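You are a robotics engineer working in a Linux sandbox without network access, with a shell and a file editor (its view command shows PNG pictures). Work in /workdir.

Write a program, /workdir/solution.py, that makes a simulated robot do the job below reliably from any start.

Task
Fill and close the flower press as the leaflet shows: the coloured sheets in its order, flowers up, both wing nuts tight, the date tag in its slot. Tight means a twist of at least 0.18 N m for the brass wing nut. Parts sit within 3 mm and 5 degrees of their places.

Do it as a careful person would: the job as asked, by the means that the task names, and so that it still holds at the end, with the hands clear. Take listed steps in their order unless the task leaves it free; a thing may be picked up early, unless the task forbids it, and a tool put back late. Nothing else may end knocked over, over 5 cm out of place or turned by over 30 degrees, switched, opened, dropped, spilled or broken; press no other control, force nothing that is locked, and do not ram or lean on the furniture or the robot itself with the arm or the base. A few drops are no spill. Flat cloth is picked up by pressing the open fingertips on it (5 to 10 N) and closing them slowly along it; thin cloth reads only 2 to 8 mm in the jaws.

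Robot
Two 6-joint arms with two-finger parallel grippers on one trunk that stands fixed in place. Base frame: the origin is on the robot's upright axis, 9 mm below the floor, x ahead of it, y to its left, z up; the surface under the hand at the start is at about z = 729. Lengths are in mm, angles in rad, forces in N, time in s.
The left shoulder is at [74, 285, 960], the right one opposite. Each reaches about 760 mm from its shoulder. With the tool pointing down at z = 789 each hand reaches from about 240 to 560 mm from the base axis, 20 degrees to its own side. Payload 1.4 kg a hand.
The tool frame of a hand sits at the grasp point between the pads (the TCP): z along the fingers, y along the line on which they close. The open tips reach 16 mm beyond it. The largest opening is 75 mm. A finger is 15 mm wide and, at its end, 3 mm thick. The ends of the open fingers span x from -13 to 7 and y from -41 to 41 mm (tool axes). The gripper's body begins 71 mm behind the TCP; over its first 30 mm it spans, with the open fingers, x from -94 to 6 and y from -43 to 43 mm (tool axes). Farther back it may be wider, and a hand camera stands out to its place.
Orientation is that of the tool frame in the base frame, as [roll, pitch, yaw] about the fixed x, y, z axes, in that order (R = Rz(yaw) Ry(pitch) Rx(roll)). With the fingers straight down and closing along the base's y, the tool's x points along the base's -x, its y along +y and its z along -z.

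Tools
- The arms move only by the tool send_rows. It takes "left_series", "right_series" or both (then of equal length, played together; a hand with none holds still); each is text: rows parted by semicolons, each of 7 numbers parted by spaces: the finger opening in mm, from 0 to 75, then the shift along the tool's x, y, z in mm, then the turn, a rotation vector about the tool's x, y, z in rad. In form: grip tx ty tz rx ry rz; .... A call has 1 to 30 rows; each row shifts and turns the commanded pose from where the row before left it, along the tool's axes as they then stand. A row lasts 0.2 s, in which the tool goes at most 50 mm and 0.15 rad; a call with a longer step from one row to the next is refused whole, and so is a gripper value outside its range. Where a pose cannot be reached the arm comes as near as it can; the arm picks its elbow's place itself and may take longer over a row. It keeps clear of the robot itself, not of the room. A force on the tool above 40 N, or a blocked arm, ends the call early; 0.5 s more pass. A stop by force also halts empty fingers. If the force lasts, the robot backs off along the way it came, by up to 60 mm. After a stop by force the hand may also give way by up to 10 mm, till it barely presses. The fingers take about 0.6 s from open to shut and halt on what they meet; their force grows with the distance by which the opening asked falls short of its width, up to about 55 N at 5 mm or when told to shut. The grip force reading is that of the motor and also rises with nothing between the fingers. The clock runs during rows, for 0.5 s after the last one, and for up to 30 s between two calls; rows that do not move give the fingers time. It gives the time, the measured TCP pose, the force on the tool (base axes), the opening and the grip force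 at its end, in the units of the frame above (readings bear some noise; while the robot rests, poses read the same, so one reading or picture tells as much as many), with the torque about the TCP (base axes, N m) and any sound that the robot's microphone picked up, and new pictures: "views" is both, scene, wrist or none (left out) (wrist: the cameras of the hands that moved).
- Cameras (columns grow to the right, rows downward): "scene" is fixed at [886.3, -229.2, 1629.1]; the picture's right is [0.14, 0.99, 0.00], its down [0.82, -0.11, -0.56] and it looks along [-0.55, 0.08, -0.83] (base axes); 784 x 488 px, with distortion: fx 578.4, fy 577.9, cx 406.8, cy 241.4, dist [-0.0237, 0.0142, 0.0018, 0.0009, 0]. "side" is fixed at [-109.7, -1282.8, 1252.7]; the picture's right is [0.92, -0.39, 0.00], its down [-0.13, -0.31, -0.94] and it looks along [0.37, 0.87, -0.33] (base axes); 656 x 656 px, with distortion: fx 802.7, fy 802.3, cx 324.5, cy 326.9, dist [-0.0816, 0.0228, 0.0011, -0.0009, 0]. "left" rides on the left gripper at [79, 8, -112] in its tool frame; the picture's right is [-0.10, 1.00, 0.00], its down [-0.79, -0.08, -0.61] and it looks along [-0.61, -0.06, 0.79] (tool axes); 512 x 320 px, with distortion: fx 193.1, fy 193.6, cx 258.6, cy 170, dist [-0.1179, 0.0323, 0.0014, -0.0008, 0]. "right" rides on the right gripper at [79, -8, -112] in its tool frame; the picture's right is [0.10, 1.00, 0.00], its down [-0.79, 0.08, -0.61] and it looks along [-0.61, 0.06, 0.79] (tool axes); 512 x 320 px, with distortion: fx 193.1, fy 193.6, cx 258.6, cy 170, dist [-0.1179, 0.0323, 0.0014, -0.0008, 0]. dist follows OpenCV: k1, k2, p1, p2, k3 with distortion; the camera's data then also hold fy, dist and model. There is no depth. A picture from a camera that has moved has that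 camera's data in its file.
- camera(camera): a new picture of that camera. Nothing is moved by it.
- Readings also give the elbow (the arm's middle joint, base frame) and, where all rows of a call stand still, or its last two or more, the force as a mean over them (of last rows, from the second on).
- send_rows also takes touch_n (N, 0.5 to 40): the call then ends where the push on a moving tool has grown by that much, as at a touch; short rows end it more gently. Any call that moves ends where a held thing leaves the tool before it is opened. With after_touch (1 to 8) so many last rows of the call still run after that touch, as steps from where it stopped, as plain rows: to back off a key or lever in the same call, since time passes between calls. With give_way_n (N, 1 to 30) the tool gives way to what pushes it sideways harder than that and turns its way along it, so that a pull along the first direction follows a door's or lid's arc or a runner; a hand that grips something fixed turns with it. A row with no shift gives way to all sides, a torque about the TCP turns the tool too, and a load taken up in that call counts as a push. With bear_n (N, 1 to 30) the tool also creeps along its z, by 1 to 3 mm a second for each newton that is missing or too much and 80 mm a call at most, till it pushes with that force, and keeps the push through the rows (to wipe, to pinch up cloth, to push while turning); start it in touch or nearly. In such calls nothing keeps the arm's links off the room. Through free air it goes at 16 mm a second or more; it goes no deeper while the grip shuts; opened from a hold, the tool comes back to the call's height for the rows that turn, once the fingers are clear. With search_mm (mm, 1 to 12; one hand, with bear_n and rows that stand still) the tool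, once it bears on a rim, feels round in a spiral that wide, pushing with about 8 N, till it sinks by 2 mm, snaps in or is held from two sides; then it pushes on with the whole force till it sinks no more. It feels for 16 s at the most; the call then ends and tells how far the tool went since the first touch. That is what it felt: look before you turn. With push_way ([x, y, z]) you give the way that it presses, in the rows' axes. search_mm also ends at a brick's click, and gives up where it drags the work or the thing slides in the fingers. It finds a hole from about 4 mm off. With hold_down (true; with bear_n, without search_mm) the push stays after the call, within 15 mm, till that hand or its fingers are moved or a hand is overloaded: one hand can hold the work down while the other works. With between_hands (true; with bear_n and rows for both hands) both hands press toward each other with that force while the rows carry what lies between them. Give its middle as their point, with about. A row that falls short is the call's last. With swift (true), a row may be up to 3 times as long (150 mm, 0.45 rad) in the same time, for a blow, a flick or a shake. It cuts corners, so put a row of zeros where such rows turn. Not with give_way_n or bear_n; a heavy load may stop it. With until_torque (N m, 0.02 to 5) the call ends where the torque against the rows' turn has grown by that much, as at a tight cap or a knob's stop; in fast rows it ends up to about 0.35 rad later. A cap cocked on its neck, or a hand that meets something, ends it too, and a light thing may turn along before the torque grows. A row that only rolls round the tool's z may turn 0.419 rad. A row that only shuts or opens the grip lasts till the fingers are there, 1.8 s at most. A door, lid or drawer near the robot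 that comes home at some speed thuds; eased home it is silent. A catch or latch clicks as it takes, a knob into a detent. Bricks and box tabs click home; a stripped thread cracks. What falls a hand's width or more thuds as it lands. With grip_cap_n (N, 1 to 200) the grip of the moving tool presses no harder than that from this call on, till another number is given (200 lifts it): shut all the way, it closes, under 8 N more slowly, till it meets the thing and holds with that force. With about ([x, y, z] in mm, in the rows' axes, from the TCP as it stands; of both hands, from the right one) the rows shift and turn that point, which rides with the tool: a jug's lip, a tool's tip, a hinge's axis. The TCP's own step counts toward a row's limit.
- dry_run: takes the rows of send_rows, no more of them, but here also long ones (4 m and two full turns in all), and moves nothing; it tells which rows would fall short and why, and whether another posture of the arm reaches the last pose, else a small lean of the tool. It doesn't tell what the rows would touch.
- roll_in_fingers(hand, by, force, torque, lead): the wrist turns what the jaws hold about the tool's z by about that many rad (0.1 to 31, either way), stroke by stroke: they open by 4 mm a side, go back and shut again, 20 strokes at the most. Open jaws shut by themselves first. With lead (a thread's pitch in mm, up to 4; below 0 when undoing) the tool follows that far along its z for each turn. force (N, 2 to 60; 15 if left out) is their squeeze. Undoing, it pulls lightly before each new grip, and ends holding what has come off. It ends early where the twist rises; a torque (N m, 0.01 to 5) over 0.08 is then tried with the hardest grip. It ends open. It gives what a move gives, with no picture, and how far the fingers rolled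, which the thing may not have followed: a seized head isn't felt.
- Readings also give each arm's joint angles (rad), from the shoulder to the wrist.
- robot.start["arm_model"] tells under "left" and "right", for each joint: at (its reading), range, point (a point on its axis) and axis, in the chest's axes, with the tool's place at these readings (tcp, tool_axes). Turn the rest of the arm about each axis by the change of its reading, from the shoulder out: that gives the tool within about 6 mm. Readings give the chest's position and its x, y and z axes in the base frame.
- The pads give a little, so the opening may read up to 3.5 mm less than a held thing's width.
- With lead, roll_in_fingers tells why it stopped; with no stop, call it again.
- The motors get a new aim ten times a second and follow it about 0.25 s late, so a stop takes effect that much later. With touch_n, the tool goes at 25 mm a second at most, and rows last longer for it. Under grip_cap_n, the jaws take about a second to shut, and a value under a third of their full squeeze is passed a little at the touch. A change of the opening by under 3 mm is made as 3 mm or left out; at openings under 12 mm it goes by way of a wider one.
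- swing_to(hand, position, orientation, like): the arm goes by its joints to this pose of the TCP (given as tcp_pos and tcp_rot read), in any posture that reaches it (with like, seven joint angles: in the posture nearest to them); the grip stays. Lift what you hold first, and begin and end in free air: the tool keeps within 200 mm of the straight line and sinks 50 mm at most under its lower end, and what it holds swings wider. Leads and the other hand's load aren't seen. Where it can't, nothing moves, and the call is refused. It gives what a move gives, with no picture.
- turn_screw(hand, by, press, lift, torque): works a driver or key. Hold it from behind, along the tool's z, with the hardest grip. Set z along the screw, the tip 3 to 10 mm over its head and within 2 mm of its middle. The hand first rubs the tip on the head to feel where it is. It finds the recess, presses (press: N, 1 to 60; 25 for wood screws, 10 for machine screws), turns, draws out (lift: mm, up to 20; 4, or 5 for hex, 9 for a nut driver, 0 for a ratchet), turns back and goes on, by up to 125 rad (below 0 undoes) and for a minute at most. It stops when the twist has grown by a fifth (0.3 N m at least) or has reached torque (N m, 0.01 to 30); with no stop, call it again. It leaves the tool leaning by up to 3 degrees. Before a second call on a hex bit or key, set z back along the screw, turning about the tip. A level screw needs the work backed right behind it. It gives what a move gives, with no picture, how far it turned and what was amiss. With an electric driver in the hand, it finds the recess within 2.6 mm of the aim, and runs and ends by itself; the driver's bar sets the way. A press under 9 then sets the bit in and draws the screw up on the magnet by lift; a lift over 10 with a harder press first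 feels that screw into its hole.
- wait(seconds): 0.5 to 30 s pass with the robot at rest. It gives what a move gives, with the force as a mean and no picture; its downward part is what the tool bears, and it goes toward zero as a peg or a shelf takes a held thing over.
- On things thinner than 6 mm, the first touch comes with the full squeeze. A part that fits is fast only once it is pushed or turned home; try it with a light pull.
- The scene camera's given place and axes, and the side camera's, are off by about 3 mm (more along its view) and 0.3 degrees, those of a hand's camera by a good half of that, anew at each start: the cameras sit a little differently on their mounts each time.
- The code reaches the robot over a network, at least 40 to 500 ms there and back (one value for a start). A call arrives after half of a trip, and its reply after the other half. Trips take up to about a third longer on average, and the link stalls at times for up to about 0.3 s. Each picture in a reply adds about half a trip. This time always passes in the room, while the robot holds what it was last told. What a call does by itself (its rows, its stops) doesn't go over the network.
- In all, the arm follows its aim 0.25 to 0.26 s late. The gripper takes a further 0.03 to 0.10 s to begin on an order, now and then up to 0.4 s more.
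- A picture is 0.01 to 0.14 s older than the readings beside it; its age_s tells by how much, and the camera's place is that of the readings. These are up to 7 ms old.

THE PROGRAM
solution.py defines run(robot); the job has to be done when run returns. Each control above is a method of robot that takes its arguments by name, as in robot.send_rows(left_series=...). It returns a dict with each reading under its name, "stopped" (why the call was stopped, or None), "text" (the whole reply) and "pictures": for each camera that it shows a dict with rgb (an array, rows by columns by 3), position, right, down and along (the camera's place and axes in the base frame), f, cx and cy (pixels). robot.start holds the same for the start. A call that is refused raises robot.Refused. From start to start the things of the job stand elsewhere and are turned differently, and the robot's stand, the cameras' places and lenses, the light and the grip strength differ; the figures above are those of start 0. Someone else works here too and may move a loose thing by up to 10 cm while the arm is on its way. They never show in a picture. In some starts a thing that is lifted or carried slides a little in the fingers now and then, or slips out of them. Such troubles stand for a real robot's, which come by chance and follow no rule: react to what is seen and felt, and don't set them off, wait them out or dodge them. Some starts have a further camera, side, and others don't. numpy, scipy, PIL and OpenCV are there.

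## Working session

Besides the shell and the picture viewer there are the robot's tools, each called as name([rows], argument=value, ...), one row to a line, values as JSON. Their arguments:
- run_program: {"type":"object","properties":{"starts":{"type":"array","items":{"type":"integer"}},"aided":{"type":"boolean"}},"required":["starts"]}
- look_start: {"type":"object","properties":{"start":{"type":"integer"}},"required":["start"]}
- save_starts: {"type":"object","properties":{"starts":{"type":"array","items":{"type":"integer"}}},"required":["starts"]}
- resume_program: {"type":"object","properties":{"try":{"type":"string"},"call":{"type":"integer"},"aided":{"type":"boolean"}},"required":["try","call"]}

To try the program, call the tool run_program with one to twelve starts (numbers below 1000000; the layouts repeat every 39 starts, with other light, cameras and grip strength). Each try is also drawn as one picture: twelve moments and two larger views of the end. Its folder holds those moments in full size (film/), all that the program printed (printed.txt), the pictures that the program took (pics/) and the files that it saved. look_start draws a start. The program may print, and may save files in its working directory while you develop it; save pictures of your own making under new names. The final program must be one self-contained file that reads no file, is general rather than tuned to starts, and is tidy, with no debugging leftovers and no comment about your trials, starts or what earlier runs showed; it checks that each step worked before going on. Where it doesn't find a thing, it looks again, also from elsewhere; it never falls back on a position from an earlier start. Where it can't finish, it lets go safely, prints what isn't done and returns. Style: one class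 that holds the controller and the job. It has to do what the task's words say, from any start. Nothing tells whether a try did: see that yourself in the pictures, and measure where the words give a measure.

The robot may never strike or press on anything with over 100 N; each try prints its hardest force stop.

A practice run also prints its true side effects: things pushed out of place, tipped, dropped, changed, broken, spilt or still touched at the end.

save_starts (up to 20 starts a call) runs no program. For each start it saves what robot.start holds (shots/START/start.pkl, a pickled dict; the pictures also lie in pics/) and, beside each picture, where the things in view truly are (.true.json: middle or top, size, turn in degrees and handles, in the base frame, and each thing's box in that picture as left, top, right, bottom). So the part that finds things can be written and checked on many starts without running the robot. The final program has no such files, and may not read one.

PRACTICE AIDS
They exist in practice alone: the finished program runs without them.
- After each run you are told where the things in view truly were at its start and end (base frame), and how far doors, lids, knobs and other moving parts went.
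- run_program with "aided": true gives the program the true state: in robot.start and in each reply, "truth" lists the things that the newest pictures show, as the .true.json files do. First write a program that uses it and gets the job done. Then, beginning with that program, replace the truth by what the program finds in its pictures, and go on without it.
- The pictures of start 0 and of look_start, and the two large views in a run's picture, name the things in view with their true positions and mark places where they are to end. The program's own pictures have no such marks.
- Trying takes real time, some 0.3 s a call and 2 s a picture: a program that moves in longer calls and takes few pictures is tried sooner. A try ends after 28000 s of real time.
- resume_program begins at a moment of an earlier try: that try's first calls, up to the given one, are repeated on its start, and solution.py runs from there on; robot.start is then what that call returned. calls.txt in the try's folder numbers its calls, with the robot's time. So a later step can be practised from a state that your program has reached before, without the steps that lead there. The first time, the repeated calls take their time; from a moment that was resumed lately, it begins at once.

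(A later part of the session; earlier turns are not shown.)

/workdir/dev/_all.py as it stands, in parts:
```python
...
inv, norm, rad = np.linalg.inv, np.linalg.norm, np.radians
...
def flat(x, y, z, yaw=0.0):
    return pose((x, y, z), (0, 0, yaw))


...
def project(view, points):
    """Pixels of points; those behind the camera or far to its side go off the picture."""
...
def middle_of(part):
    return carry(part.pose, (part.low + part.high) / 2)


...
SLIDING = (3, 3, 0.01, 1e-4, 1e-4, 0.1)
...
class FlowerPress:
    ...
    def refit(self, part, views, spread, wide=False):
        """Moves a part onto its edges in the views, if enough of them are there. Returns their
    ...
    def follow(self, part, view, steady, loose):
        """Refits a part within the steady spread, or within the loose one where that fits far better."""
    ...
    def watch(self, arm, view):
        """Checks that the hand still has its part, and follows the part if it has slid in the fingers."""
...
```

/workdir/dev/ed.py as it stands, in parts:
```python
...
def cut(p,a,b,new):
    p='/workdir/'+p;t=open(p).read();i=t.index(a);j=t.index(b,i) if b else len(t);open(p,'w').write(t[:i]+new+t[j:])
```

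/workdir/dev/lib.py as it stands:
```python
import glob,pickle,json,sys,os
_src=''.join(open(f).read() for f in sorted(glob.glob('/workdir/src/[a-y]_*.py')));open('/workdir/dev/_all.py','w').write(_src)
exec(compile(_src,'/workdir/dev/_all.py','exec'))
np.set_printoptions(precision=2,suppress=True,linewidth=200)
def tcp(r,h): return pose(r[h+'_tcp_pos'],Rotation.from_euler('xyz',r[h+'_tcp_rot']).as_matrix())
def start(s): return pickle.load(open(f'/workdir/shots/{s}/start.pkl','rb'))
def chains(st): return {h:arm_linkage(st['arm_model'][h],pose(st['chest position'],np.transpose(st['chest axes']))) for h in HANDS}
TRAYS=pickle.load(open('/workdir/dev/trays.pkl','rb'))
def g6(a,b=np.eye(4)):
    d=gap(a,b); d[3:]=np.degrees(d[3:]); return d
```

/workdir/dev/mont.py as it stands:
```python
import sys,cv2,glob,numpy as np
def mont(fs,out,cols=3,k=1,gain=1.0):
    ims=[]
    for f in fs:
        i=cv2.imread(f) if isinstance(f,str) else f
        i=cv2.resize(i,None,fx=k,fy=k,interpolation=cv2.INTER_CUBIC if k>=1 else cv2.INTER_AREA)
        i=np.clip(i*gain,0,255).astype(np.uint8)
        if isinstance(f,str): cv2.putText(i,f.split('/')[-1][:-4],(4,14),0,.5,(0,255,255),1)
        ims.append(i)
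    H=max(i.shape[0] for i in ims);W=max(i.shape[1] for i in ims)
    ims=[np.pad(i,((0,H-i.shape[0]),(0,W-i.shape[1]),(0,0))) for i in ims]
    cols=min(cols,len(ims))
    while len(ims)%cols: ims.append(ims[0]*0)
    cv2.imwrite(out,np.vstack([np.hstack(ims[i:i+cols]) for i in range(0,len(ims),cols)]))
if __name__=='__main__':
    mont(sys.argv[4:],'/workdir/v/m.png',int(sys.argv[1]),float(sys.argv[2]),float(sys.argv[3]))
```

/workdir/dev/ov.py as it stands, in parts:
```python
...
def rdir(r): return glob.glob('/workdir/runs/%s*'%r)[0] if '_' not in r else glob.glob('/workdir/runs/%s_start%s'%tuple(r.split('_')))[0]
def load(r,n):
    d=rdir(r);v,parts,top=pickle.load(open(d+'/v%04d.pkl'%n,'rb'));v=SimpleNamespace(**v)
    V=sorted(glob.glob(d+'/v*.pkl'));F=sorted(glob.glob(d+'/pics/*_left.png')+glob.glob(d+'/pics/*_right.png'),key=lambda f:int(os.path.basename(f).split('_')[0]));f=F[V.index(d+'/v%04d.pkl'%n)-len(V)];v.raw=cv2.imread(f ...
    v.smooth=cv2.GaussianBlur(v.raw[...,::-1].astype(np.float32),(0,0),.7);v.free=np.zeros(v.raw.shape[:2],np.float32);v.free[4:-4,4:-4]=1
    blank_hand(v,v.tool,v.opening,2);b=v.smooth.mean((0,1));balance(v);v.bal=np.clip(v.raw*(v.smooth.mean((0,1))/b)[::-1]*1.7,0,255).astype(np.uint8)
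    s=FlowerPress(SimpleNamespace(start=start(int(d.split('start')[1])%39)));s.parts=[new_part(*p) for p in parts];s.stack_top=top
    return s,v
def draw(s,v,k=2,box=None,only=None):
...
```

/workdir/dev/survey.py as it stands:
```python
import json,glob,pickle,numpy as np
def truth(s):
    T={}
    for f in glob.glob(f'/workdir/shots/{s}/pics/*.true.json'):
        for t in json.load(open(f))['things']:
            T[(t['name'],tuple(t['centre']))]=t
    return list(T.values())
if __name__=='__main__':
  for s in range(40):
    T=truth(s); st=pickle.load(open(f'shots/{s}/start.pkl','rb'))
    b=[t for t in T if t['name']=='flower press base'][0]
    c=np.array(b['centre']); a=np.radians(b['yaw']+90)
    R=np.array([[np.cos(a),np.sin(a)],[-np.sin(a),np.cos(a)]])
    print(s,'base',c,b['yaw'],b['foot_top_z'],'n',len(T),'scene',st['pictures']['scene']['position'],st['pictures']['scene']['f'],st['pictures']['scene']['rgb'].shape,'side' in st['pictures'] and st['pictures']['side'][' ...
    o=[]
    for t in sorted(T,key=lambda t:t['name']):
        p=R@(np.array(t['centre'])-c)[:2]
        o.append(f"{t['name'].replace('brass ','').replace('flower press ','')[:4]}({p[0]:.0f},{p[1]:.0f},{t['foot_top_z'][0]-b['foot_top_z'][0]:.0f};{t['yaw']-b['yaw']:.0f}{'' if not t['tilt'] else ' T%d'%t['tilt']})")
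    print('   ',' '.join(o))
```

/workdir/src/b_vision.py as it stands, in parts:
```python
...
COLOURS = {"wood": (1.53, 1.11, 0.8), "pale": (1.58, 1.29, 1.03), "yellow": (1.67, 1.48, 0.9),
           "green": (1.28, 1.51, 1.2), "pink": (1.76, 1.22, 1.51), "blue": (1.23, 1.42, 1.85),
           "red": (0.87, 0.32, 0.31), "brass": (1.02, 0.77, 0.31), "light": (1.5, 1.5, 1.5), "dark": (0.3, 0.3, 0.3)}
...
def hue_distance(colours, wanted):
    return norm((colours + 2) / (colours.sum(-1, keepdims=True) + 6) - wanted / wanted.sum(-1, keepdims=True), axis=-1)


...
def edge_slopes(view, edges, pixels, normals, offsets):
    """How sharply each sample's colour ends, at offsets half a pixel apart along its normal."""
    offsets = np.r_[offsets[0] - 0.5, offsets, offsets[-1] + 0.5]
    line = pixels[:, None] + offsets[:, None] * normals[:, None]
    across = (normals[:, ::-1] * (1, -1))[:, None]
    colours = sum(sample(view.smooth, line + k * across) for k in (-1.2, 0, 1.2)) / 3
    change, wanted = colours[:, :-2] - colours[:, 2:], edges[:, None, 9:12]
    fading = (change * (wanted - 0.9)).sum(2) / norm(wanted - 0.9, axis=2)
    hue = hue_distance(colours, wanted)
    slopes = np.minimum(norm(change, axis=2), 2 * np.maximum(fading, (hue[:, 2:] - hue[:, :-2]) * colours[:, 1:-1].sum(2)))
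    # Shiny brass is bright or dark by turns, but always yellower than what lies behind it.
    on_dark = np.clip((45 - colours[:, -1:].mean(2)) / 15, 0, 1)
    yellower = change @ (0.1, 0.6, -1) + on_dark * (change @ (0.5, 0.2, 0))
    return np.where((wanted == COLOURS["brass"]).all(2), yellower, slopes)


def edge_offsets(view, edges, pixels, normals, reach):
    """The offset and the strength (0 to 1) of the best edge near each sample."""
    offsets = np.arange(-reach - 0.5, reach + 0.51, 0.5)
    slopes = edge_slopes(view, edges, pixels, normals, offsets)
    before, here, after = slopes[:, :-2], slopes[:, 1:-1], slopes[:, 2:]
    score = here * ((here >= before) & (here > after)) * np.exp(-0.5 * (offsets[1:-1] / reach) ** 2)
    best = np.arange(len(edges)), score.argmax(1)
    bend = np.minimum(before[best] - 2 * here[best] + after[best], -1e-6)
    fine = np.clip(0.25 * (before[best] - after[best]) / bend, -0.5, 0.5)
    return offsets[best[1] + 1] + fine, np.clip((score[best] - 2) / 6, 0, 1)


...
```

View /workdir/v/m.png

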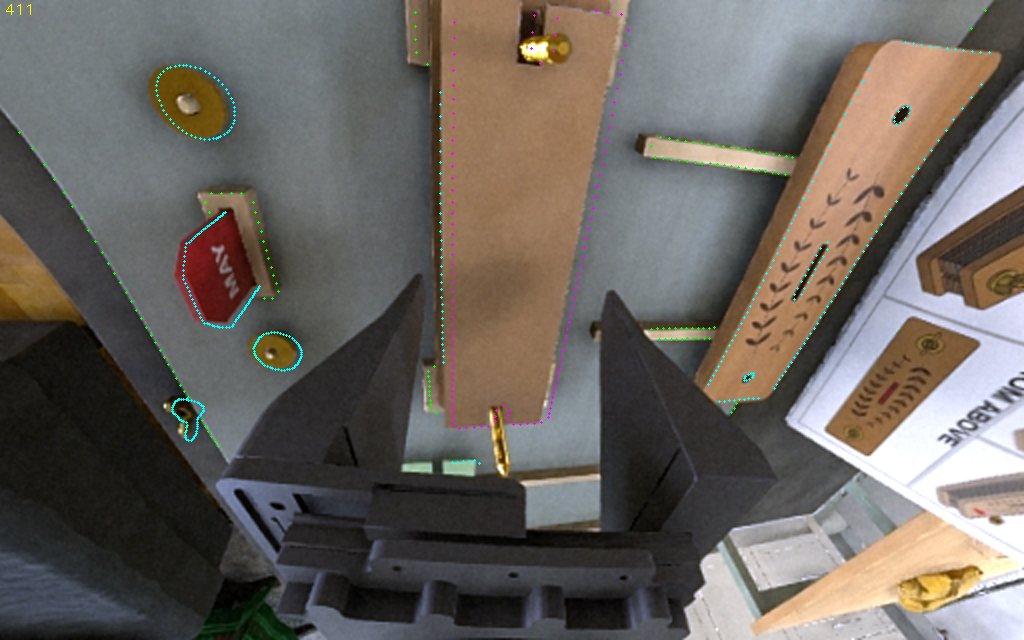

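```bash
cd /workdir/dev; cat ed.py; cat t_rec.py; cat > t_watch.py <<'E'
# replay steady fits of held / loose small parts: t_watch.py RUN kind from to
from ov import *
r,kind,a,b=sys.argv[1],sys.argv[2],int(sys.argv[3]),int(sys.argv[4]);o=[]
for f in sorted(glob.glob(rdir(r)+'/v*.pkl')):
    n=int(f[-8:-4])
    if a<=n<=b:
        s,v=load(r,n)
        for p in s.parts:
            if p.kind==kind and p.state=='held':
                s.refit(p,[v],(.3,.3,.3,.01,.01,.01));o.append('%d:%.2f/%d'%(n,p.fit.share,p.fit.seen))
print(' '.join(o))
E
python3 t_watch.py 024_50 washer 300 410;python3 t_watch.py 024_50 nut 400 620; time python3 t_rec.py '023*' > /tmp/rec0.txt; tail -3 /tmp/rec0.txt; wc -l /tmp/rec0.txt
```

```text
def sub(p,*pairs):
    p='/workdir/'+p;t=open(p).read()
    for a,b in pairs:
        assert t.count(a)>=1,a
        t=t.replace(a,b)
    open(p,'w').write(t)
def cut(p,a,b,new):
    p='/workdir/'+p;t=open(p).read();i=t.index(a);j=t.index(b,i) if b else len(t);open(p,'w').write(t[:i]+new+t[j:])
from ov import *
import re,time
from survey import truth
def cases(pat='*'):
    out=[]
    for f in sorted(glob.glob('/workdir/runs/%s/dbg.txt'%pat)):
        r=f.split('/')[-2].replace('start','');L=open(f).read().split('\n');looks=[];tr=[]
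        for l in L:
            if '=====' in l and '016_39' not in r: break
            if '=====' in l: break
            if '  look ' in l: looks.append(int(l.split()[0]))
            if 'recognise' in l and ' nut ' in l:
                out.append((r,looks[-2:],'True' in l))
    return out
def prep(r,ns):
    V=[]
    for n in ns:
        s,v=load(r,n);V.append(v)
    part=next(p for p in s.parts if p.kind=='nut' and p.state=='lost')
    s.tray=TRAYS[int(r.split('_')[1])%39]
    aim=np.mean([carry(v.tool,(10,0,45)) for v in V],0)
    T=[t for v in V for t in s.traces(v,part)]
    place=min(T,key=lambda t:norm((t-aim)[:2])) if T else aim
    return s,V,part,place
if __name__=='__main__':
    ims=[];C=[c for p in sys.argv[1:] for c in cases(p) if c[1][1]<int(os.environ.get('MAXN',100))]
    for r,ns,was in C:
        s,V,part,place=prep(r,ns);M=[s.marks(v,part) for v in V];t=time.time();ok=s.recognise(part,V,place)
        T=min((t for t in truth(int(r.split('_')[1])%39) if 'nut' in t['name']),key=lambda t:norm((carry(inv(s.tray),t['centre'])-place)[:2]))
        W=[window(v,m,place,norm(part.high-part.low)) for v,m in zip(V,M)];sc=[covered(*w,part.pose,part.pieces) for w in W];po=[np.maximum(w[1],0).sum() for w in W]
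        print(r,ns,int(was),int(ok),middle_of(part)-carry(inv(s.tray),T['centre']),np.round(sc),np.round(po),'T',T['tilt'],'tilt %.0f'%np.degrees(tilt_of(part.pose)),'%.2f %.1fs'%(part.fit.share,time.time()-t))
        for v,m,n in zip(V,M,ns):
            c=project(v,place);a=draw(s,v,3,(*c,28),[part] if ok else []);b=v.bal;v.bal=np.repeat(((m+1)*127).astype(np.uint8)[...,None],3,2);fx=s.fixed;s.fixed=fx[:1];mm=draw(s,v,3,(*c,28),[]);s.fixed=fx
            cv2.putText(a,'%s:%d'%(r,n),(2,10),0,.35,(0,255,0) if ok else (0,0,255),1);ims+=[a,mm]
    mont(ims,'/workdir/v/m.png',8)
304:0.00/26 306:0.80/25 308:0.36/25 310:0.88/25 312:0.88/25 329:1.00/26 331:1.00/25 333:0.92/25 335:0.92/25 337:0.92/25 341:0.89/28 353:0.00/24 355:0.88/25 358:0.76/25 360:0.56/25 362:0.56/25 364:0.52/25 366:0.52/25 368:0.64/25 370:0.52/25 372:0.44/25 375:0.00/27 377:0.00/27 394:1.00/22 396:1.00/23 398:0.86/22 400:0.82/22 402:0.86/22 406:0.85/28
416:0.82/43 418:1.00/42 420:1.00/42 422:0.81/42 424:0.86/42 426:0.77/42 430:0.79/59 547:0.66/50 554:0.77/42 556:0.74/42 558:0.81/41 560:0.71/42 562:0.94/38 564:0.94/38 580:0.78/33 582:0.87/33 598:0.77/43 600:1.00/43 602:1.00/43 604:0.91/43 606:0.89/43 608:0.91/43 610:0.82/43 614:0.78/59
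023_45 [20, 23] 1 1 [ 0.59  0.31 -0.59] [81. 55.] [142.  97.] T 0 tilt 0 0.52 1.5s
023_47 [17, 20] 1 1 [ 0.35  0.17 -0.22] [253. 303.] [272. 320.] T 119 tilt 118 0.95 1.7s
023_47 [20, 23] 1 1 [ 5.25  8.74 -3.64] [  0. 147.] [  0. 157.] T 0 tilt 20 0.83 1.5s
6 /tmp/rec0.txtTraceback (most recent call last):
  File "/workdir/dev/t_rec.py", line 34, in <module>
    cv2.putText(a,'%s:%d'%(r,n),(2,10),0,.35,(0,255,0) if ok else (0,0,255),1);ims+=[a,mm]
    ~~~~~~~~~~~^^^^^^^^^^^^^^^^^^^^^^^^^^^^^^^^^^^^^^^^^^^^^^^^^^^^^^^^^^^^^^^
cv2.error: OpenCV(4.12.0) :-1: error: (-5:Bad argument) in function 'putText'
> Overload resolution failed:
>  - Layout of the output array img is incompatible with cv::Mat
>  - Expected Ptr<cv::UMat> for argument 'img'


real	0m12.219s
user	0m14.618s
sys	0m0.159s
```

```bash
cd /workdir/dev; sed -i 's/^        for v,m,n in zip(V,M,ns):/        for v,m,n in zip(V,M,ns) if os.environ.get("PIC") else ():/; s/^    mont(ims/    ims and mont(ims/' t_rec.py; python3 t_rec.py '023*' '024*' '019*' > /tmp/rec0.txt
cat > /tmp/e.py <<'E'
from ed import *
cut('src/b_vision.py','    hue = hue_distance(colours, wanted)\n','\n\ndef edge_offsets','''    hue = hue_distance(colours, wanted)
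    paling = (hue[:, 2:] - hue[:, :-2]) * colours[:, 1:-1].sum(2)
    # Shiny brass is bright or dark by turns, but always yellower than what lies behind it.
    on_dark = np.clip((45 - colours[:, -1:].mean(2)) / 15, 0, 1)
    brass = np.maximum(change @ (0.1, 0.6, -1) + on_dark * (change @ (0.5, 0.2, 0)), np.minimum(-change.mean(2), paling))
    return np.select([(wanted == COLOURS[name]).all(2) for name in ("brass", "red")], [brass, change @ (1.5, -2, 0)],
                     np.minimum(norm(change, axis=2), 2 * np.maximum(fading, paling)))
''')
E
PYTHONPATH=. python3 /tmp/e.py; python3 t_watch.py 024_50 washer 300 410;python3 t_watch.py 024_50 nut 400 620;python3 t_watch.py 024_50 tag 740 850; python3 t_rec.py '023*' '024*' '019*' > /tmp/rec1.txt; paste <(sed -E 's/\[[^]]*\.\] \[[^]]*\.\]//; s/ +/ /g' /tmp/rec0.txt) <(sed -E 's/^[^]]*\]//; s/\[[^]]*\.\] \[[^]]*\.\]//; s/ +/ /g' /tmp/rec1.txt) | cut -c1-150
```

```text
304:0.00/26 306:0.88/25 308:0.68/25 310:0.88/25 312:0.92/25 329:1.00/26 331:1.00/25 333:0.92/25 335:0.92/25 337:0.92/25 341:0.89/28 353:0.00/24 355:0.84/25 358:0.88/25 360:0.88/25 362:0.68/25 364:0.80/25 366:0.88/25 368:0.80/25 370:0.72/25 372:0.88/25 375:0.00/27 377:0.00/27 394:0.95/22 396:1.00/23 398:0.91/22 400:0.86/22 402:0.86/22 406:0.91/28
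416:0.82/43 418:1.00/42 420:0.98/42 422:0.79/42 424:0.86/42 426:0.77/42 430:0.79/59 547:0.69/50 554:0.77/42 556:0.74/42 558:0.78/41 560:0.71/42 562:0.90/38 564:0.94/38 580:0.81/33 582:0.87/33 598:0.98/43 600:1.00/43 602:1.00/43 604:0.93/43 606:0.91/42 608:0.93/43 610:0.84/43 614:0.81/59
749:0.82/11 751:0.84/30 753:0.78/30 755:0.87/30 757:0.79/30 759:0.86/30 761:0.83/30 763:0.87/30 765:0.78/30 767:0.76/32 769:0.82/28 771:0.88/28 773:0.91/28 775:0.80/28 777:0.74/16 779:0.81/17 781:0.74/16 783:0.78/16 785:0.89/16 787:0.83/14 789:0.32/35 791:0.52/24 793:0.00/23 813:1.00/10 815:1.00/31 817:0.99/31 819:0.84/32 821:0.94/32 823:0.88/32 825:0.81/32 827:0.91/32 829:0.91/32 831:0.97/31 833:0.87/23 835:0.87/23 837:0.87/23 839:0.87/23 841:0.91/23 843:0.87/23 845:0.87/23 847:1.00/25 849:1.00/25
023_40 [17, 19] 1 1 [-0.35 0.21 -0.56] T 0 tilt 0 0.95 1.7s	 1 1 [-0.33 0.18 -0.53] T 0 tilt 0 1.00 1.7s
023_40 [22, 25] 1 0 [185.46 -9.54 4.5 ] T 50 tilt 0 0.50 1.5s	 1 0 [185.46 -9.54 4.5 ] T 50 tilt 0 0.56 1.5s
023_45 [16, 18] 1 1 [-0.42 0.04 -0.55] T 0 tilt 0 0.86 1.6s	 1 1 [-0.47 0.07 -0.6 ] T 0 tilt 0 0.85 1.6s
023_45 [20, 23] 1 1 [ 0.59 0.31 -0.59] T 0 tilt 0 0.52 1.5s	 1 1 [ 0.65 0.3 -0.58] T 0 tilt 0 0.60 1.5s
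023_47 [17, 20] 1 1 [ 0.35 0.17 -0.22] T 119 tilt 118 0.95 1.7s	 1 1 [ 0.33 0.17 -0.19] T 119 tilt 119 0.95 1.7s
023_47 [20, 23] 1 1 [ 5.25 8.74 -3.64] T 0 tilt 20 0.83 1.5s	 1 1 [ 2.48 8.4 -3.54] T 0 tilt 15 0.87 1.5s
023_47 [26, 28] 1 1 [ 0.32 -0.17 -0.5 ] T 0 tilt 0 0.97 1.7s	 1 1 [ 0.31 -0.2 -0.57] T 0 tilt 0 1.00 1.7s
023_48 [17, 20] 1 1 [ 0.16 -0.47 -0.54] T 0 tilt 0 0.93 1.7s	 1 1 [ 0.16 -0.45 -0.59] T 0 tilt 0 0.90 1.7s
023_48 [23, 27] 1 1 [ 0.45 0.6 -0.45] T 96 tilt 92 0.75 1.7s	 1 1 [ 0.43 0.61 -0.45] T 96 tilt 93 0.75 1.6s
023_69 [18, 21] 1 1 [-0.06 -0.09 0.49] T 0 tilt 0 0.92 1.7s	 1 1 [-0.02 -0.07 0.42] T 0 tilt 0 0.91 1.6s
023_69 [23, 25] 1 1 [-0.5 0.08 0.41] T 0 tilt 0 0.89 1.7s	 1 1 [-0.49 0.07 0.45] T 0 tilt 0 0.95 1.6s
023_72 [16, 18] 1 0 [-222.9 -206.72 11.5 ] T 119 tilt 0 0.62 1.6s	 1 0 [-222.9 -206.72 11.5 ] T 119 tilt 0 0.66 1.6s
023_72 [18, 20] 1 0 [-222.9 -206.72 11.5 ] T 119 tilt 0 0.09 1.5s	 1 0 [-222.9 -206.72 11.5 ] T 119 tilt 0 0.10 1.5s
023_72 [20, 24] 1 1 [ 0.01 3.07 -3.95] T 0 tilt 1 0.71 1.6s	 1 1 [ 0. 3.07 -3.93] T 0 tilt 1 0.72 1.6s
024_49 [16, 19] 1 1 [ 0.25 -0.29 1.38] T 0 tilt 12 0.77 1.7s	 1 1 [ 0.37 -0.93 0.49] T 0 tilt 0 0.72 1.7s
024_49 [19, 21] 1 0 [187.72 112.29 9.5 ] T 0 tilt 0 0.69 1.5s	 1 0 [187.72 112.29 9.5 ] T 0 tilt 0 0.70 1.6s
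024_49 [25, 28] 1 1 [ 1.2 -1.26 1.53] T 0 tilt 12 0.56 1.7s	 1 1 [ 1.23 -1.3 1.45] T 0 tilt 12 0.56 1.7sTraceback (most recent call last):
  File "/workdir/dev/t_rec.py", line 28, in <module>
    s,V,part,place=prep(r,ns);M=[s.marks(v,part) for v in V];t=time.time();ok=s.recognise(part,V,place)
                   ~~~~^^^^^^
  File "/workdir/dev/t_rec.py", line 19, in prep
    part=next(p for p in s.parts if p.kind=='nut' and p.state=='lost')
StopIteration
Traceback (most recent call last):
  File "/workdir/dev/t_rec.py", line 28, in <module>
    s,V,part,place=prep(r,ns);M=[s.marks(v,part) for v in V];t=time.time();ok=s.recognise(part,V,place)
                   ~~~~^^^^^^
  File "/workdir/dev/t_rec.py", line 19, in prep
    part=next(p for p in s.parts if p.kind=='nut' and p.state=='lost')
StopIteration
```

```bash
cd /workdir/dev; cat > x.py <<'E'
from ov import *
ims=[]
for n in (742,744,746):
    s,v=load('024_50',n);p=s.parts[1];p.pose=flat(-113,0,0)
    ok=s.follow(p,v,np.multiply(SLIDING,.03),SLIDING);print(n,ok,g6(p.pose),p.fit.share)
    ims.append(draw(s,v,3,(*project(v,middle_of(p)),40),[p]))
for dy in (0,3,-3):
  s,v=load('024_50',749);hold=inv(v.tool)@flat(-113,dy,0);h0=inv(v.tool)@flat(-113,0,0);o=[]
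  for n in (751,753,755,757,759,761,763,765,767,769,771,775,777,779):
    s,v=load('024_50',n);p=s.parts[1];arm=SimpleNamespace(held=p,hold=hold,opening=3,width=4);p.pose=v.tool@hold
    try: s.watch(arm,v)
    except RuntimeError: o.append('!')
    hold=arm.hold;o.append('%.1f/%.1f/%.0f'%tuple(g6(p.pose,v.tool@h0)[1:4]))
    if dy==0 and n in(751,753,755,765,769,771,779): ims.append(draw(s,v,3,(*project(v,middle_of(p)),40),[p]))
  print(dy,*o)
mont(ims,'/workdir/v/m.png',5)
E
python3 x.py
```

```text
742 True [-114.1     1.74   -0.      0.      0.     -0.13] 0.9915967855494606
744 True [-113.93    1.96   -0.      0.      0.     -0.95] 0.9699389062412752
746 True [-114.05    1.63   -0.      0.      0.     -0.25] 0.8493059210718886
0 0.0/-0.0/0 -2.1/-0.5/-2 -2.1/-0.5/-2 -2.1/-0.5/-2 -2.1/-0.5/-2 -2.1/-0.5/-2 -2.1/-0.5/-2 -2.1/-0.5/-2 -2.1/-0.3/-2 -2.1/-0.4/-2 -2.1/-0.4/-2 -2.1/-0.4/-2 -2.2/-0.2/-2 -2.2/-0.2/-2
3 3.0/0.0/0 -2.2/-0.1/-4 -2.2/-0.1/-4 -2.2/-0.1/-4 -2.2/-0.1/-4 -2.2/-0.1/-4 -2.2/-0.1/-4 -2.2/-0.1/-4 -2.2/0.1/-4 -2.2/-0.0/-4 -2.2/-0.0/-4 -2.2/-0.0/-4 -2.2/0.2/-4 -2.2/0.2/-4
-3 -3.0/-0.0/0 -2.1/-0.9/0 -2.1/-0.9/0 -2.1/-1.0/0 -2.1/-0.9/0 -2.1/-0.9/0 -2.1/-1.0/0 -2.0/-0.9/0 -2.1/-0.8/0 -2.1/-0.8/0 -2.1/-0.8/0 -2.1/-0.9/0 -2.1/-0.7/0 -2.2/-0.6/0
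```

View /workdir/v/m.png

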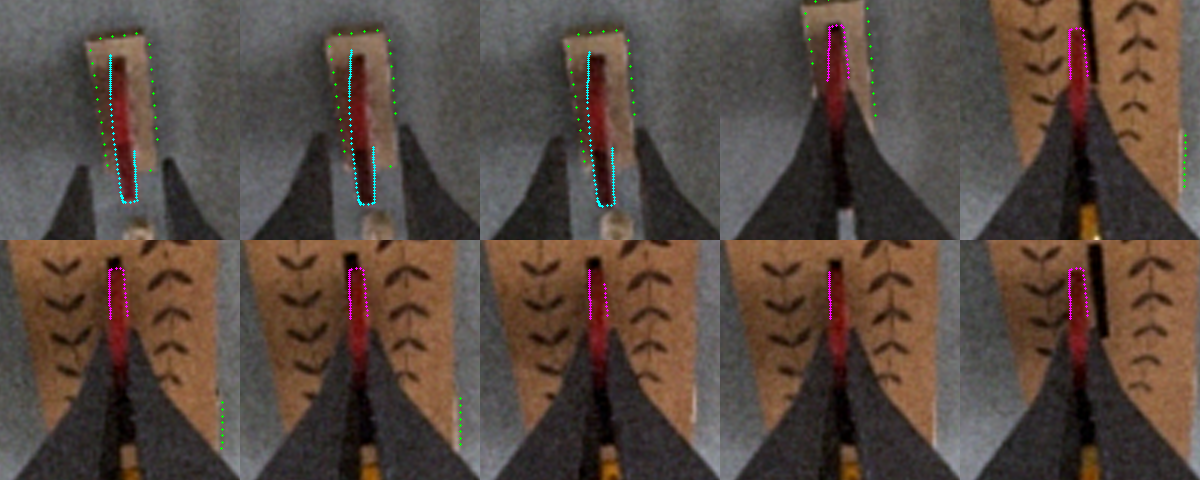

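```bash
cd /workdir && wc -l src/*.py && cat src/a_geom.py src/b_vision.py
```

```text
  128 src/a_geom.py
  226 src/b_vision.py
  268 src/c_kit.py
  275 src/d_ctrl.py
  270 src/e_look.py
  192 src/f_plan.py
  300 src/g_job.py
    4 src/z_run.py
 1663 total
"""Fills and closes the flower press.

All work is planned in the frame of the tray: its origin is under the middle of the press, on the
tray's top, with x away from the robot, y along the press and z up (mm). The arms' readings are too
rough for the fits, so each hand takes its true place from the edges that its camera sees.
"""
from contextlib import contextmanager, suppress
from functools import lru_cache
from itertools import chain, islice, permutations, product, takewhile
from types import SimpleNamespace

import cv2
import numpy as np
from scipy.ndimage import binary_fill_holes
from scipy.spatial.transform import Rotation

inv, norm, rad = np.linalg.inv, np.linalg.norm, np.radians
HANDS = ("left", "right")


# ---------------------------------------------------------------- rigid motions

def pose(shift=(0, 0, 0), turn=(0, 0, 0)):
    """A 4 x 4 pose from a shift and a turn (a matrix or a rotation vector)."""
    turn = np.asarray(turn, float)
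    out = np.eye(4)
    out[:3, :3] = turn if turn.ndim == 2 else cv2.Rodrigues(turn)[0]
    out[:3, 3] = shift
    return out


def flat(x, y, z, yaw=0.0):
    return pose((x, y, z), (0, 0, yaw))


def carry(frame, points):
    return np.asarray(points, float) @ frame[:3, :3].T + frame[:3, 3]


def turn_of(frame):
    return Rotation.from_matrix(frame[:3, :3]).as_rotvec()


def yaw_of(frame):
    return np.arctan2(frame[1, 0] - frame[0, 1], frame[0, 0] + frame[1, 1])


def tilt_of(frame):
    return np.arccos(np.clip(frame[2, 2], -1, 1))


def wrap(angle, period=2 * np.pi):
    return (angle + period / 2) % period - period / 2


def gap(goal, now):
    """The shift and the turn, both in the outer axes, that lead from one pose to another."""
    return np.r_[goal[:3, 3] - now[:3, 3], turn_of(goal[:3, :3] @ now[:3, :3].T)]


def nudge(frame, step):
    """A pose shifted, and turned about its own origin, in the outer axes."""
    step = np.r_[step, np.zeros(6 - len(step))]
    return pose(frame[:3, 3] + step[:3], cv2.Rodrigues(step[3:])[0] @ frame[:3, :3])


def raised(frame, height):
    return nudge(frame, (0, 0, height))


def at_height(frame, z):
    return raised(frame, z - frame[2, 3])


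def hand_down(place, yaw, pitch=0.0, lean=0.0):
    """A tool pose with the fingers down. At yaw 0 the camera is on the robot's side; pitch turns
    about the closing line and lowers the camera, lean lowers the finger on the tool's +y side."""
    return pose(place, Rotation.from_euler("ZXY", [yaw, -lean, np.pi - pitch]).as_matrix())


# ---------------------------------------------------------------- arm kinematics

def arm_linkage(model, chest):
    keep = [i for i, axis in enumerate(model["axis"]) if norm(axis) > 0.5]
    axes = np.array(model["axis"], float)[keep] @ chest[:3, :3].T
    tool = pose(model["tcp"], Rotation.from_matrix(np.transpose(model["tool_axes"])).as_matrix())
    return SimpleNamespace(
        keep=keep, axes=axes / norm(axes, axis=1)[:, None], tool=chest @ tool,
        points=carry(chest, np.array(model["point"])[keep]),
        at=np.array(model["at"])[keep], limits=np.array(model["range"])[keep])


def forward(linkage, joints):
    """The tool's pose and the arm's Jacobian at these joint angles."""
    frame, axes, points = np.eye(4), [], []
    for axis, point, angle in zip(linkage.axes, linkage.points, joints - linkage.at):
        axes.append(frame[:3, :3] @ axis)
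        points.append(carry(frame, point))
        turn = cv2.Rodrigues(axis * angle)[0]
        frame = frame @ pose(point - turn @ point, turn)
    frame = frame @ linkage.tool
    return frame, np.c_[np.cross(axes, frame[:3, 3] - points), axes].T


def joints_for(linkage, goal):
    """Joint angles of the elbow-up posture at a tool pose (base frame); out of reach, the arm is
    straight. The three middle axes are parallel and the last two meet in the wrist."""
    axes, points = linkage.axes, linkage.points
    spin = lambda k, angle: cv2.Rodrigues(axes[k] * angle)[0]
    angle = lambda k, a, b: np.arctan2(np.linalg.det([axes[k], a, b]), a @ b - (a @ axes[k]) * (b @ axes[k]))
    whole = goal @ inv(linkage.tool)
    wrist = points[5] + axes[5] * ((points[4] - points[5]) @ axes[5])
    out = carry(whole, wrist) - points[0]
    heading = angle(0, wrist - points[0], out)
    out, turn = spin(0, -heading) @ out + points[0], spin(0, -heading) @ whole[:3, :3]
    aside = np.arcsin(np.clip(axes[1] @ turn @ axes[5], -1, 1)) - np.arcsin(axes[1] @ axes[5])
    aside *= np.sign(np.linalg.det([axes[4], axes[5], axes[1]]))
    pitch = angle(1, spin(4, aside) @ axes[5], turn @ axes[5])
    roll = angle(5, axes[4], spin(4, -aside) @ spin(1, -pitch) @ turn @ axes[4])
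    links = np.array([points[2] - points[1], points[3] - points[2],
                      out - spin(1, pitch) @ (wrist - points[3]) - points[1]])
    upper, fore, span = links - np.outer(links @ axes[1], axes[1])
    bent = angle(1, upper, fore)
    cosine = (span @ span - upper @ upper - fore @ fore) / (2 * norm(upper) * norm(fore))
    elbow = np.sign(bent) * np.arccos(np.clip(cosine, -1, 1)) - bent
    shoulder = angle(1, upper + spin(1, elbow) @ fore, span)
    middle = np.array([shoulder, elbow, pitch - shoulder - elbow]) * np.sign(axes[1:4] @ axes[1])
    return wrap(linkage.at + np.r_[heading, middle, aside, roll])


# ---------------------------------------------------------------- pictures and edges

# Pictures are balanced so that the tray is of this grey; colours are given relative to it.
GREY = 60.0
COLOURS = {"wood": (1.53, 1.11, 0.8), "pale": (1.58, 1.29, 1.03), "yellow": (1.67, 1.48, 0.9),
           "green": (1.28, 1.51, 1.2), "pink": (1.76, 1.22, 1.51), "blue": (1.23, 1.42, 1.85),
           "red": (0.87, 0.32, 0.31), "brass": (1.02, 0.77, 0.31), "light": (1.5, 1.5, 1.5), "dark": (0.3, 0.3, 0.3)}


def view_of(picture):
    rgb = np.asarray(picture["rgb"], np.float32)
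    free = np.zeros(rgb.shape[:2], np.float32)
    free[4:-4, 4:-4] = 1
    axes = np.transpose([picture["right"], picture["down"], picture["along"]])
    return SimpleNamespace(
        smooth=cv2.GaussianBlur(rgb, (0, 0), 0.7), free=free,
        pose=pose(picture["position"], Rotation.from_matrix(axes).as_matrix()),
        focal=np.array([picture["f"], picture.get("fy", picture["f"])]),
        centre=np.array([picture["cx"], picture["cy"]]),
        lens=np.array(picture.get("dist", np.zeros(5)), float))


def project(view, points):
    """Pixels of points; those behind the camera or far to its side go off the picture."""
    local = (np.asarray(points, float) - view.pose[:3, 3]) @ view.pose[:3, :3]
    depth = np.maximum(local[..., 2], np.hypot(local[..., 0], local[..., 1]) / 2.6 + 1e-6)
    x, y = local[..., 0] / depth, local[..., 1] / depth
    k1, k2, p1, p2, k3 = view.lens
    r = x * x + y * y
    gain = 1 + r * (k1 + r * (k2 + r * k3))
    return np.stack([x * gain + 2 * p1 * x * y + p2 * (r + 2 * x * x),
                     y * gain + p1 * (r + 2 * y * y) + 2 * p2 * x * y], -1) * view.focal + view.centre


def on_level(view, pixels, z):
    """Where the rays through these pixels meet the level z."""
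    matrix = np.array([[view.focal[0], 0, view.centre[0]], [0, view.focal[1], view.centre[1]], [0, 0, 1]])
    plain = cv2.undistortPointsIter(np.reshape(pixels, (-1, 1, 2)).astype(float), matrix, view.lens,
                                    None, None, (cv2.TERM_CRITERIA_COUNT, 20, 0))[:, 0]
    rays = np.c_[plain, np.ones(len(plain))] @ view.pose[:3, :3].T
    return view.pose[:3, 3] + rays * (z - view.pose[2, 3]) / np.minimum(rays[:, 2:], -1e-3)


def sample(image, pixels):
    shape = pixels.shape[:-1]
    grid = np.clip(pixels, -9, 9999).astype(np.float32).reshape(shape[0], -1, 2)
    return cv2.remap(image, grid, None, cv2.INTER_LINEAR).reshape(shape + image.shape[2:])


def hue_distance(colours, wanted):
    return norm((colours + 2) / (colours.sum(-1, keepdims=True) + 6) - wanted / wanted.sum(-1, keepdims=True), axis=-1)


def edge_line(points, colour, side=0.0, face=(0, 0, 1), step=4.0, trim=1.5):
    """Samples along the rim of a face, which lies to the left of the line. A row holds the place,
    the tangent, the outward way, the colour and the height of the wall under the rim."""
    points, rows = np.asarray(points, float), []
    for a, b in zip(points[:-1], points[1:]):
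        length = norm(b - a)
        along = (b - a) / length
        count = max(1, int((length - 2 * trim) / step + 0.437))
        for s in trim + (np.arange(count) + 0.5) / count * (length - 2 * trim):
            rows.append(np.r_[a + along * s, along, np.cross(along, face), COLOURS[colour], side])
    return np.array(rows)


def level_line(points, z, colour, side=0.0, **spacing):
    return edge_line([(x, y, z) for x, y in points], colour, side, **spacing)


def rectangle(x0, x1, y0, y1):
    return [(x1, y0), (x1, y1), (x0, y1), (x0, y0), (x1, y0)]


def circle(radius, count, x=0.0, y=0.0):
    angles = np.linspace(0, 2 * np.pi, count + 1)
    return np.c_[np.cos(angles), np.sin(angles)] * radius / np.cos(np.pi / count) + (x, y)


def carry_edges(frame, edges):
    out = edges.copy()
    out[:, :9] = (edges[:, :9].reshape(-1, 3) @ frame[:3, :3].T).reshape(-1, 9)
    out[:, :3] += frame[:3, 3]
    return out


def outline(view, frame, pieces, colour):
    """Edge samples along the outline of convex bodies as this camera sees them."""
    corners = [carry(frame, piece) for piece in pieces]
    pixels = [project(view, points).astype(np.float32) for points in corners]
    orders = [cv2.convexHull(p, clockwise=True, returnPoints=False)[:, 0] for p in pixels]
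    toward = view.pose[:3, 3] - frame[:3, 3]
    lines = []
    for k, order in enumerate(orders):
        edges = edge_line(corners[k][np.r_[order, order[0]]], colour, face=toward / norm(toward), step=1.5, trim=0)
        others = [pixels[j][orders[j]] for j in range(len(pieces)) if j != k]
        lines.append(edges[[all(cv2.pointPolygonTest(hull, tuple(beside), True) < -0.5 for hull in others)
                            for beside in project(view, edges[:, :3] + edges[:, 6:9])]])
    return np.vstack(lines)


def window(view, marks, place, size):
    """A small picture of the marks around a place, and the view that goes with it."""
    scale = 36 * ((place - view.pose[:3, 3]) @ view.pose[:3, 2]) / (size * view.focal[0])
    offset = 32 - scale * project(view, place)
    zoomed = SimpleNamespace(pose=view.pose, lens=view.lens, focal=view.focal * scale, centre=view.centre * scale + offset)
    return zoomed, cv2.warpAffine(marks, np.c_[np.eye(2) * scale, offset], (64, 64))


def covered(view, marks, frame, pieces):
    """The sum of the marks under the silhouette of convex bodies."""
    mask = np.zeros(marks.shape, np.uint8)
    for piece in pieces:
        corners = np.clip(project(view, carry(frame, piece)) * 16, -1e5, 1e5).astype(np.int32)
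        cv2.fillConvexPoly(mask, cv2.convexHull(corners), 1, shift=4)
    return (marks * mask).sum()


def hidden_by(eye, points, frame, low, high):
    """Which points a box hides from the eye."""
    start = carry(inv(frame), eye)
    ray = carry(inv(frame), points) - start + 1e-9
    a, b = (low - start) / ray, (high - start) / ray
    enter, leave = np.minimum(a, b).max(1), np.maximum(a, b).min(1)
    return (enter < leave) & (enter < 1) & (leave > 0)


def edge_pixels(view, edges):
    """Pixels and outward normals of edge samples, how far each is to be trusted, and its flow: the
    pixels that it goes along its normal for each mm along x, y and z."""
    pixels = project(view, edges[:, :3])
    slope = np.stack([project(view, edges[:, :3] + 0.01 * axis) - pixels for axis in np.eye(3)], 2) * 100
    along = np.einsum("nij,nj->ni", slope, edges[:, 3:6])
    length = norm(along, axis=1) + 1e-9
    normals = along[:, ::-1] * (1, -1) / length[:, None]
    normals *= np.sign(np.einsum("ni,nij,nj->n", normals, slope, edges[:, 6:9]))[:, None]
    flow = np.einsum("ni,nij->nj", normals, slope)
    wall = np.clip(-flow[:, 2] * edges[:, 12], 0, 3)
    trust = (sample(view.free, pixels) > 0.99) * np.minimum(length, 1) / (1 + wall ** 2)
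    return pixels, normals, trust, flow


def edge_slopes(view, edges, pixels, normals, offsets):
    """How sharply each sample's colour ends, at offsets half a pixel apart along its normal."""
    offsets = np.r_[offsets[0] - 0.5, offsets, offsets[-1] + 0.5]
    line = pixels[:, None] + offsets[:, None] * normals[:, None]
    across = (normals[:, ::-1] * (1, -1))[:, None]
    colours = sum(sample(view.smooth, line + k * across) for k in (-1.2, 0, 1.2)) / 3
    change, wanted = colours[:, :-2] - colours[:, 2:], edges[:, None, 9:12]
    fading = (change * (wanted - 0.9)).sum(2) / norm(wanted - 0.9, axis=2)
    hue = hue_distance(colours, wanted)
    paling = (hue[:, 2:] - hue[:, :-2]) * colours[:, 1:-1].sum(2)
    # Shiny brass is bright or dark by turns, but always yellower than what lies behind it.
    on_dark = np.clip((45 - colours[:, -1:].mean(2)) / 15, 0, 1)
    brass = np.maximum(change @ (0.1, 0.6, -1) + on_dark * (change @ (0.5, 0.2, 0)), np.minimum(-change.mean(2), paling))
    return np.select([(wanted == COLOURS[name]).all(2) for name in ("brass", "red")], [brass, change @ (1.5, -2, 0)],
                     np.minimum(norm(change, axis=2), 2 * np.maximum(fading, paling)))


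def edge_offsets(view, edges, pixels, normals, reach):
    """The offset and the strength (0 to 1) of the best edge near each sample."""
    offsets = np.arange(-reach - 0.5, reach + 0.51, 0.5)
    slopes = edge_slopes(view, edges, pixels, normals, offsets)
    before, here, after = slopes[:, :-2], slopes[:, 1:-1], slopes[:, 2:]
    score = here * ((here >= before) & (here > after)) * np.exp(-0.5 * (offsets[1:-1] / reach) ** 2)
    best = np.arange(len(edges)), score.argmax(1)
    bend = np.minimum(before[best] - 2 * here[best] + after[best], -1e-6)
    fine = np.clip(0.25 * (before[best] - after[best]) / bend, -0.5, 0.5)
    return offsets[best[1] + 1] + fine, np.clip((score[best] - 2) / 6, 0, 1)


def about(pivot, step):
    """The motion that turns about a pivot and shifts."""
    return pose(np.add(pivot, step[:3]), step[3:6]) @ pose(np.negative(pivot))


def fit_edges(sights, pivot, spread, reaches=(6, 4, 2.5, 2, 2), start=np.zeros(6)):
    """Moves edges rigidly onto what (view, edges) pairs show. spread holds the standard deviations,
    or the covariance, of the shift and of the turn about the pivot."""
    spread = np.asarray(spread, float)
    prior = np.eye(7) / 0.1 ** 2
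    prior[:6, :6] = inv(spread) if spread.ndim == 2 else np.diag(spread ** -2)
    state = np.r_[start, 0.0]  # The last entry is how far blur swells all outlines, in pixels.
    for reach in reaches:
        motion, parts = about(pivot, state), []
        for view, edges in sights:
            if len(edges):
                edges = carry_edges(motion, edges)
                pixels, normals, trust, flow = edge_pixels(view, edges)
                offset, strength = edge_offsets(view, edges, pixels + state[6] * normals, normals, reach)
                lever = edges[:, :3] - pivot - state[:3]
                parts.append(np.c_[flow, np.cross(lever, flow), np.ones(len(flow)), offset, strength, trust])
        rows = np.vstack(parts + [np.zeros((1, 10))])
        jacobian, (offset, strength, trust) = rows[:, :7], rows[:, 7:].T
        step = np.zeros(7)
        for k in range(8):
            width = max(0.8, 0.6 * reach * 0.8 ** k)
            weight = trust * strength / (1 + ((offset - jacobian @ step) / width) ** 2) ** 2
            weight /= max(0.5, reach / 4) ** 2
            information = jacobian.T @ (jacobian * weight[:, None])
            step = np.linalg.solve(information + prior, jacobian.T @ (weight * offset) - prior @ state)
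        state = state + step
    found = (trust * (strength > 0.1) * (abs(offset - jacobian @ step) < 1)).sum()
    return SimpleNamespace(step=state[:6], motion=about(pivot, state), found=found, seen=trust.sum(),
                           share=found / max(trust.sum(), 1e-6), swell=state[6],
                           covariance=inv(information + prior)[:6, :6])


def best_start(sights, pivot, steps, reach):
    """Of some small steps, the one that lays the edges best onto the picture's."""
    score = np.zeros(len(steps))
    offsets = np.arange(-reach, reach + 0.1, 0.5)
    for view, edges in sights:
        pixels, normals, trust, flow = edge_pixels(view, edges)
        use = np.flatnonzero(trust > 0)
        use = use[::len(use) // 400 + 1]
        if len(use):
            slopes = np.clip(edge_slopes(view, edges[use], pixels[use], normals[use], offsets) - 2, 0, 8)
            slopes = cv2.GaussianBlur(slopes, (21, 1), 4)
            slopes[:, [0, -1]] = 0
            jacobian = np.c_[flow[use], np.cross(edges[use, :3] - pivot, flow[use])]
            index = np.clip(2 * (jacobian @ steps.T + reach) + 0.5, 0, len(offsets) - 1).astype(int)
            score += np.take_along_axis(slopes, index, 1).sum(0)
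    return steps[score.argmax()]
```

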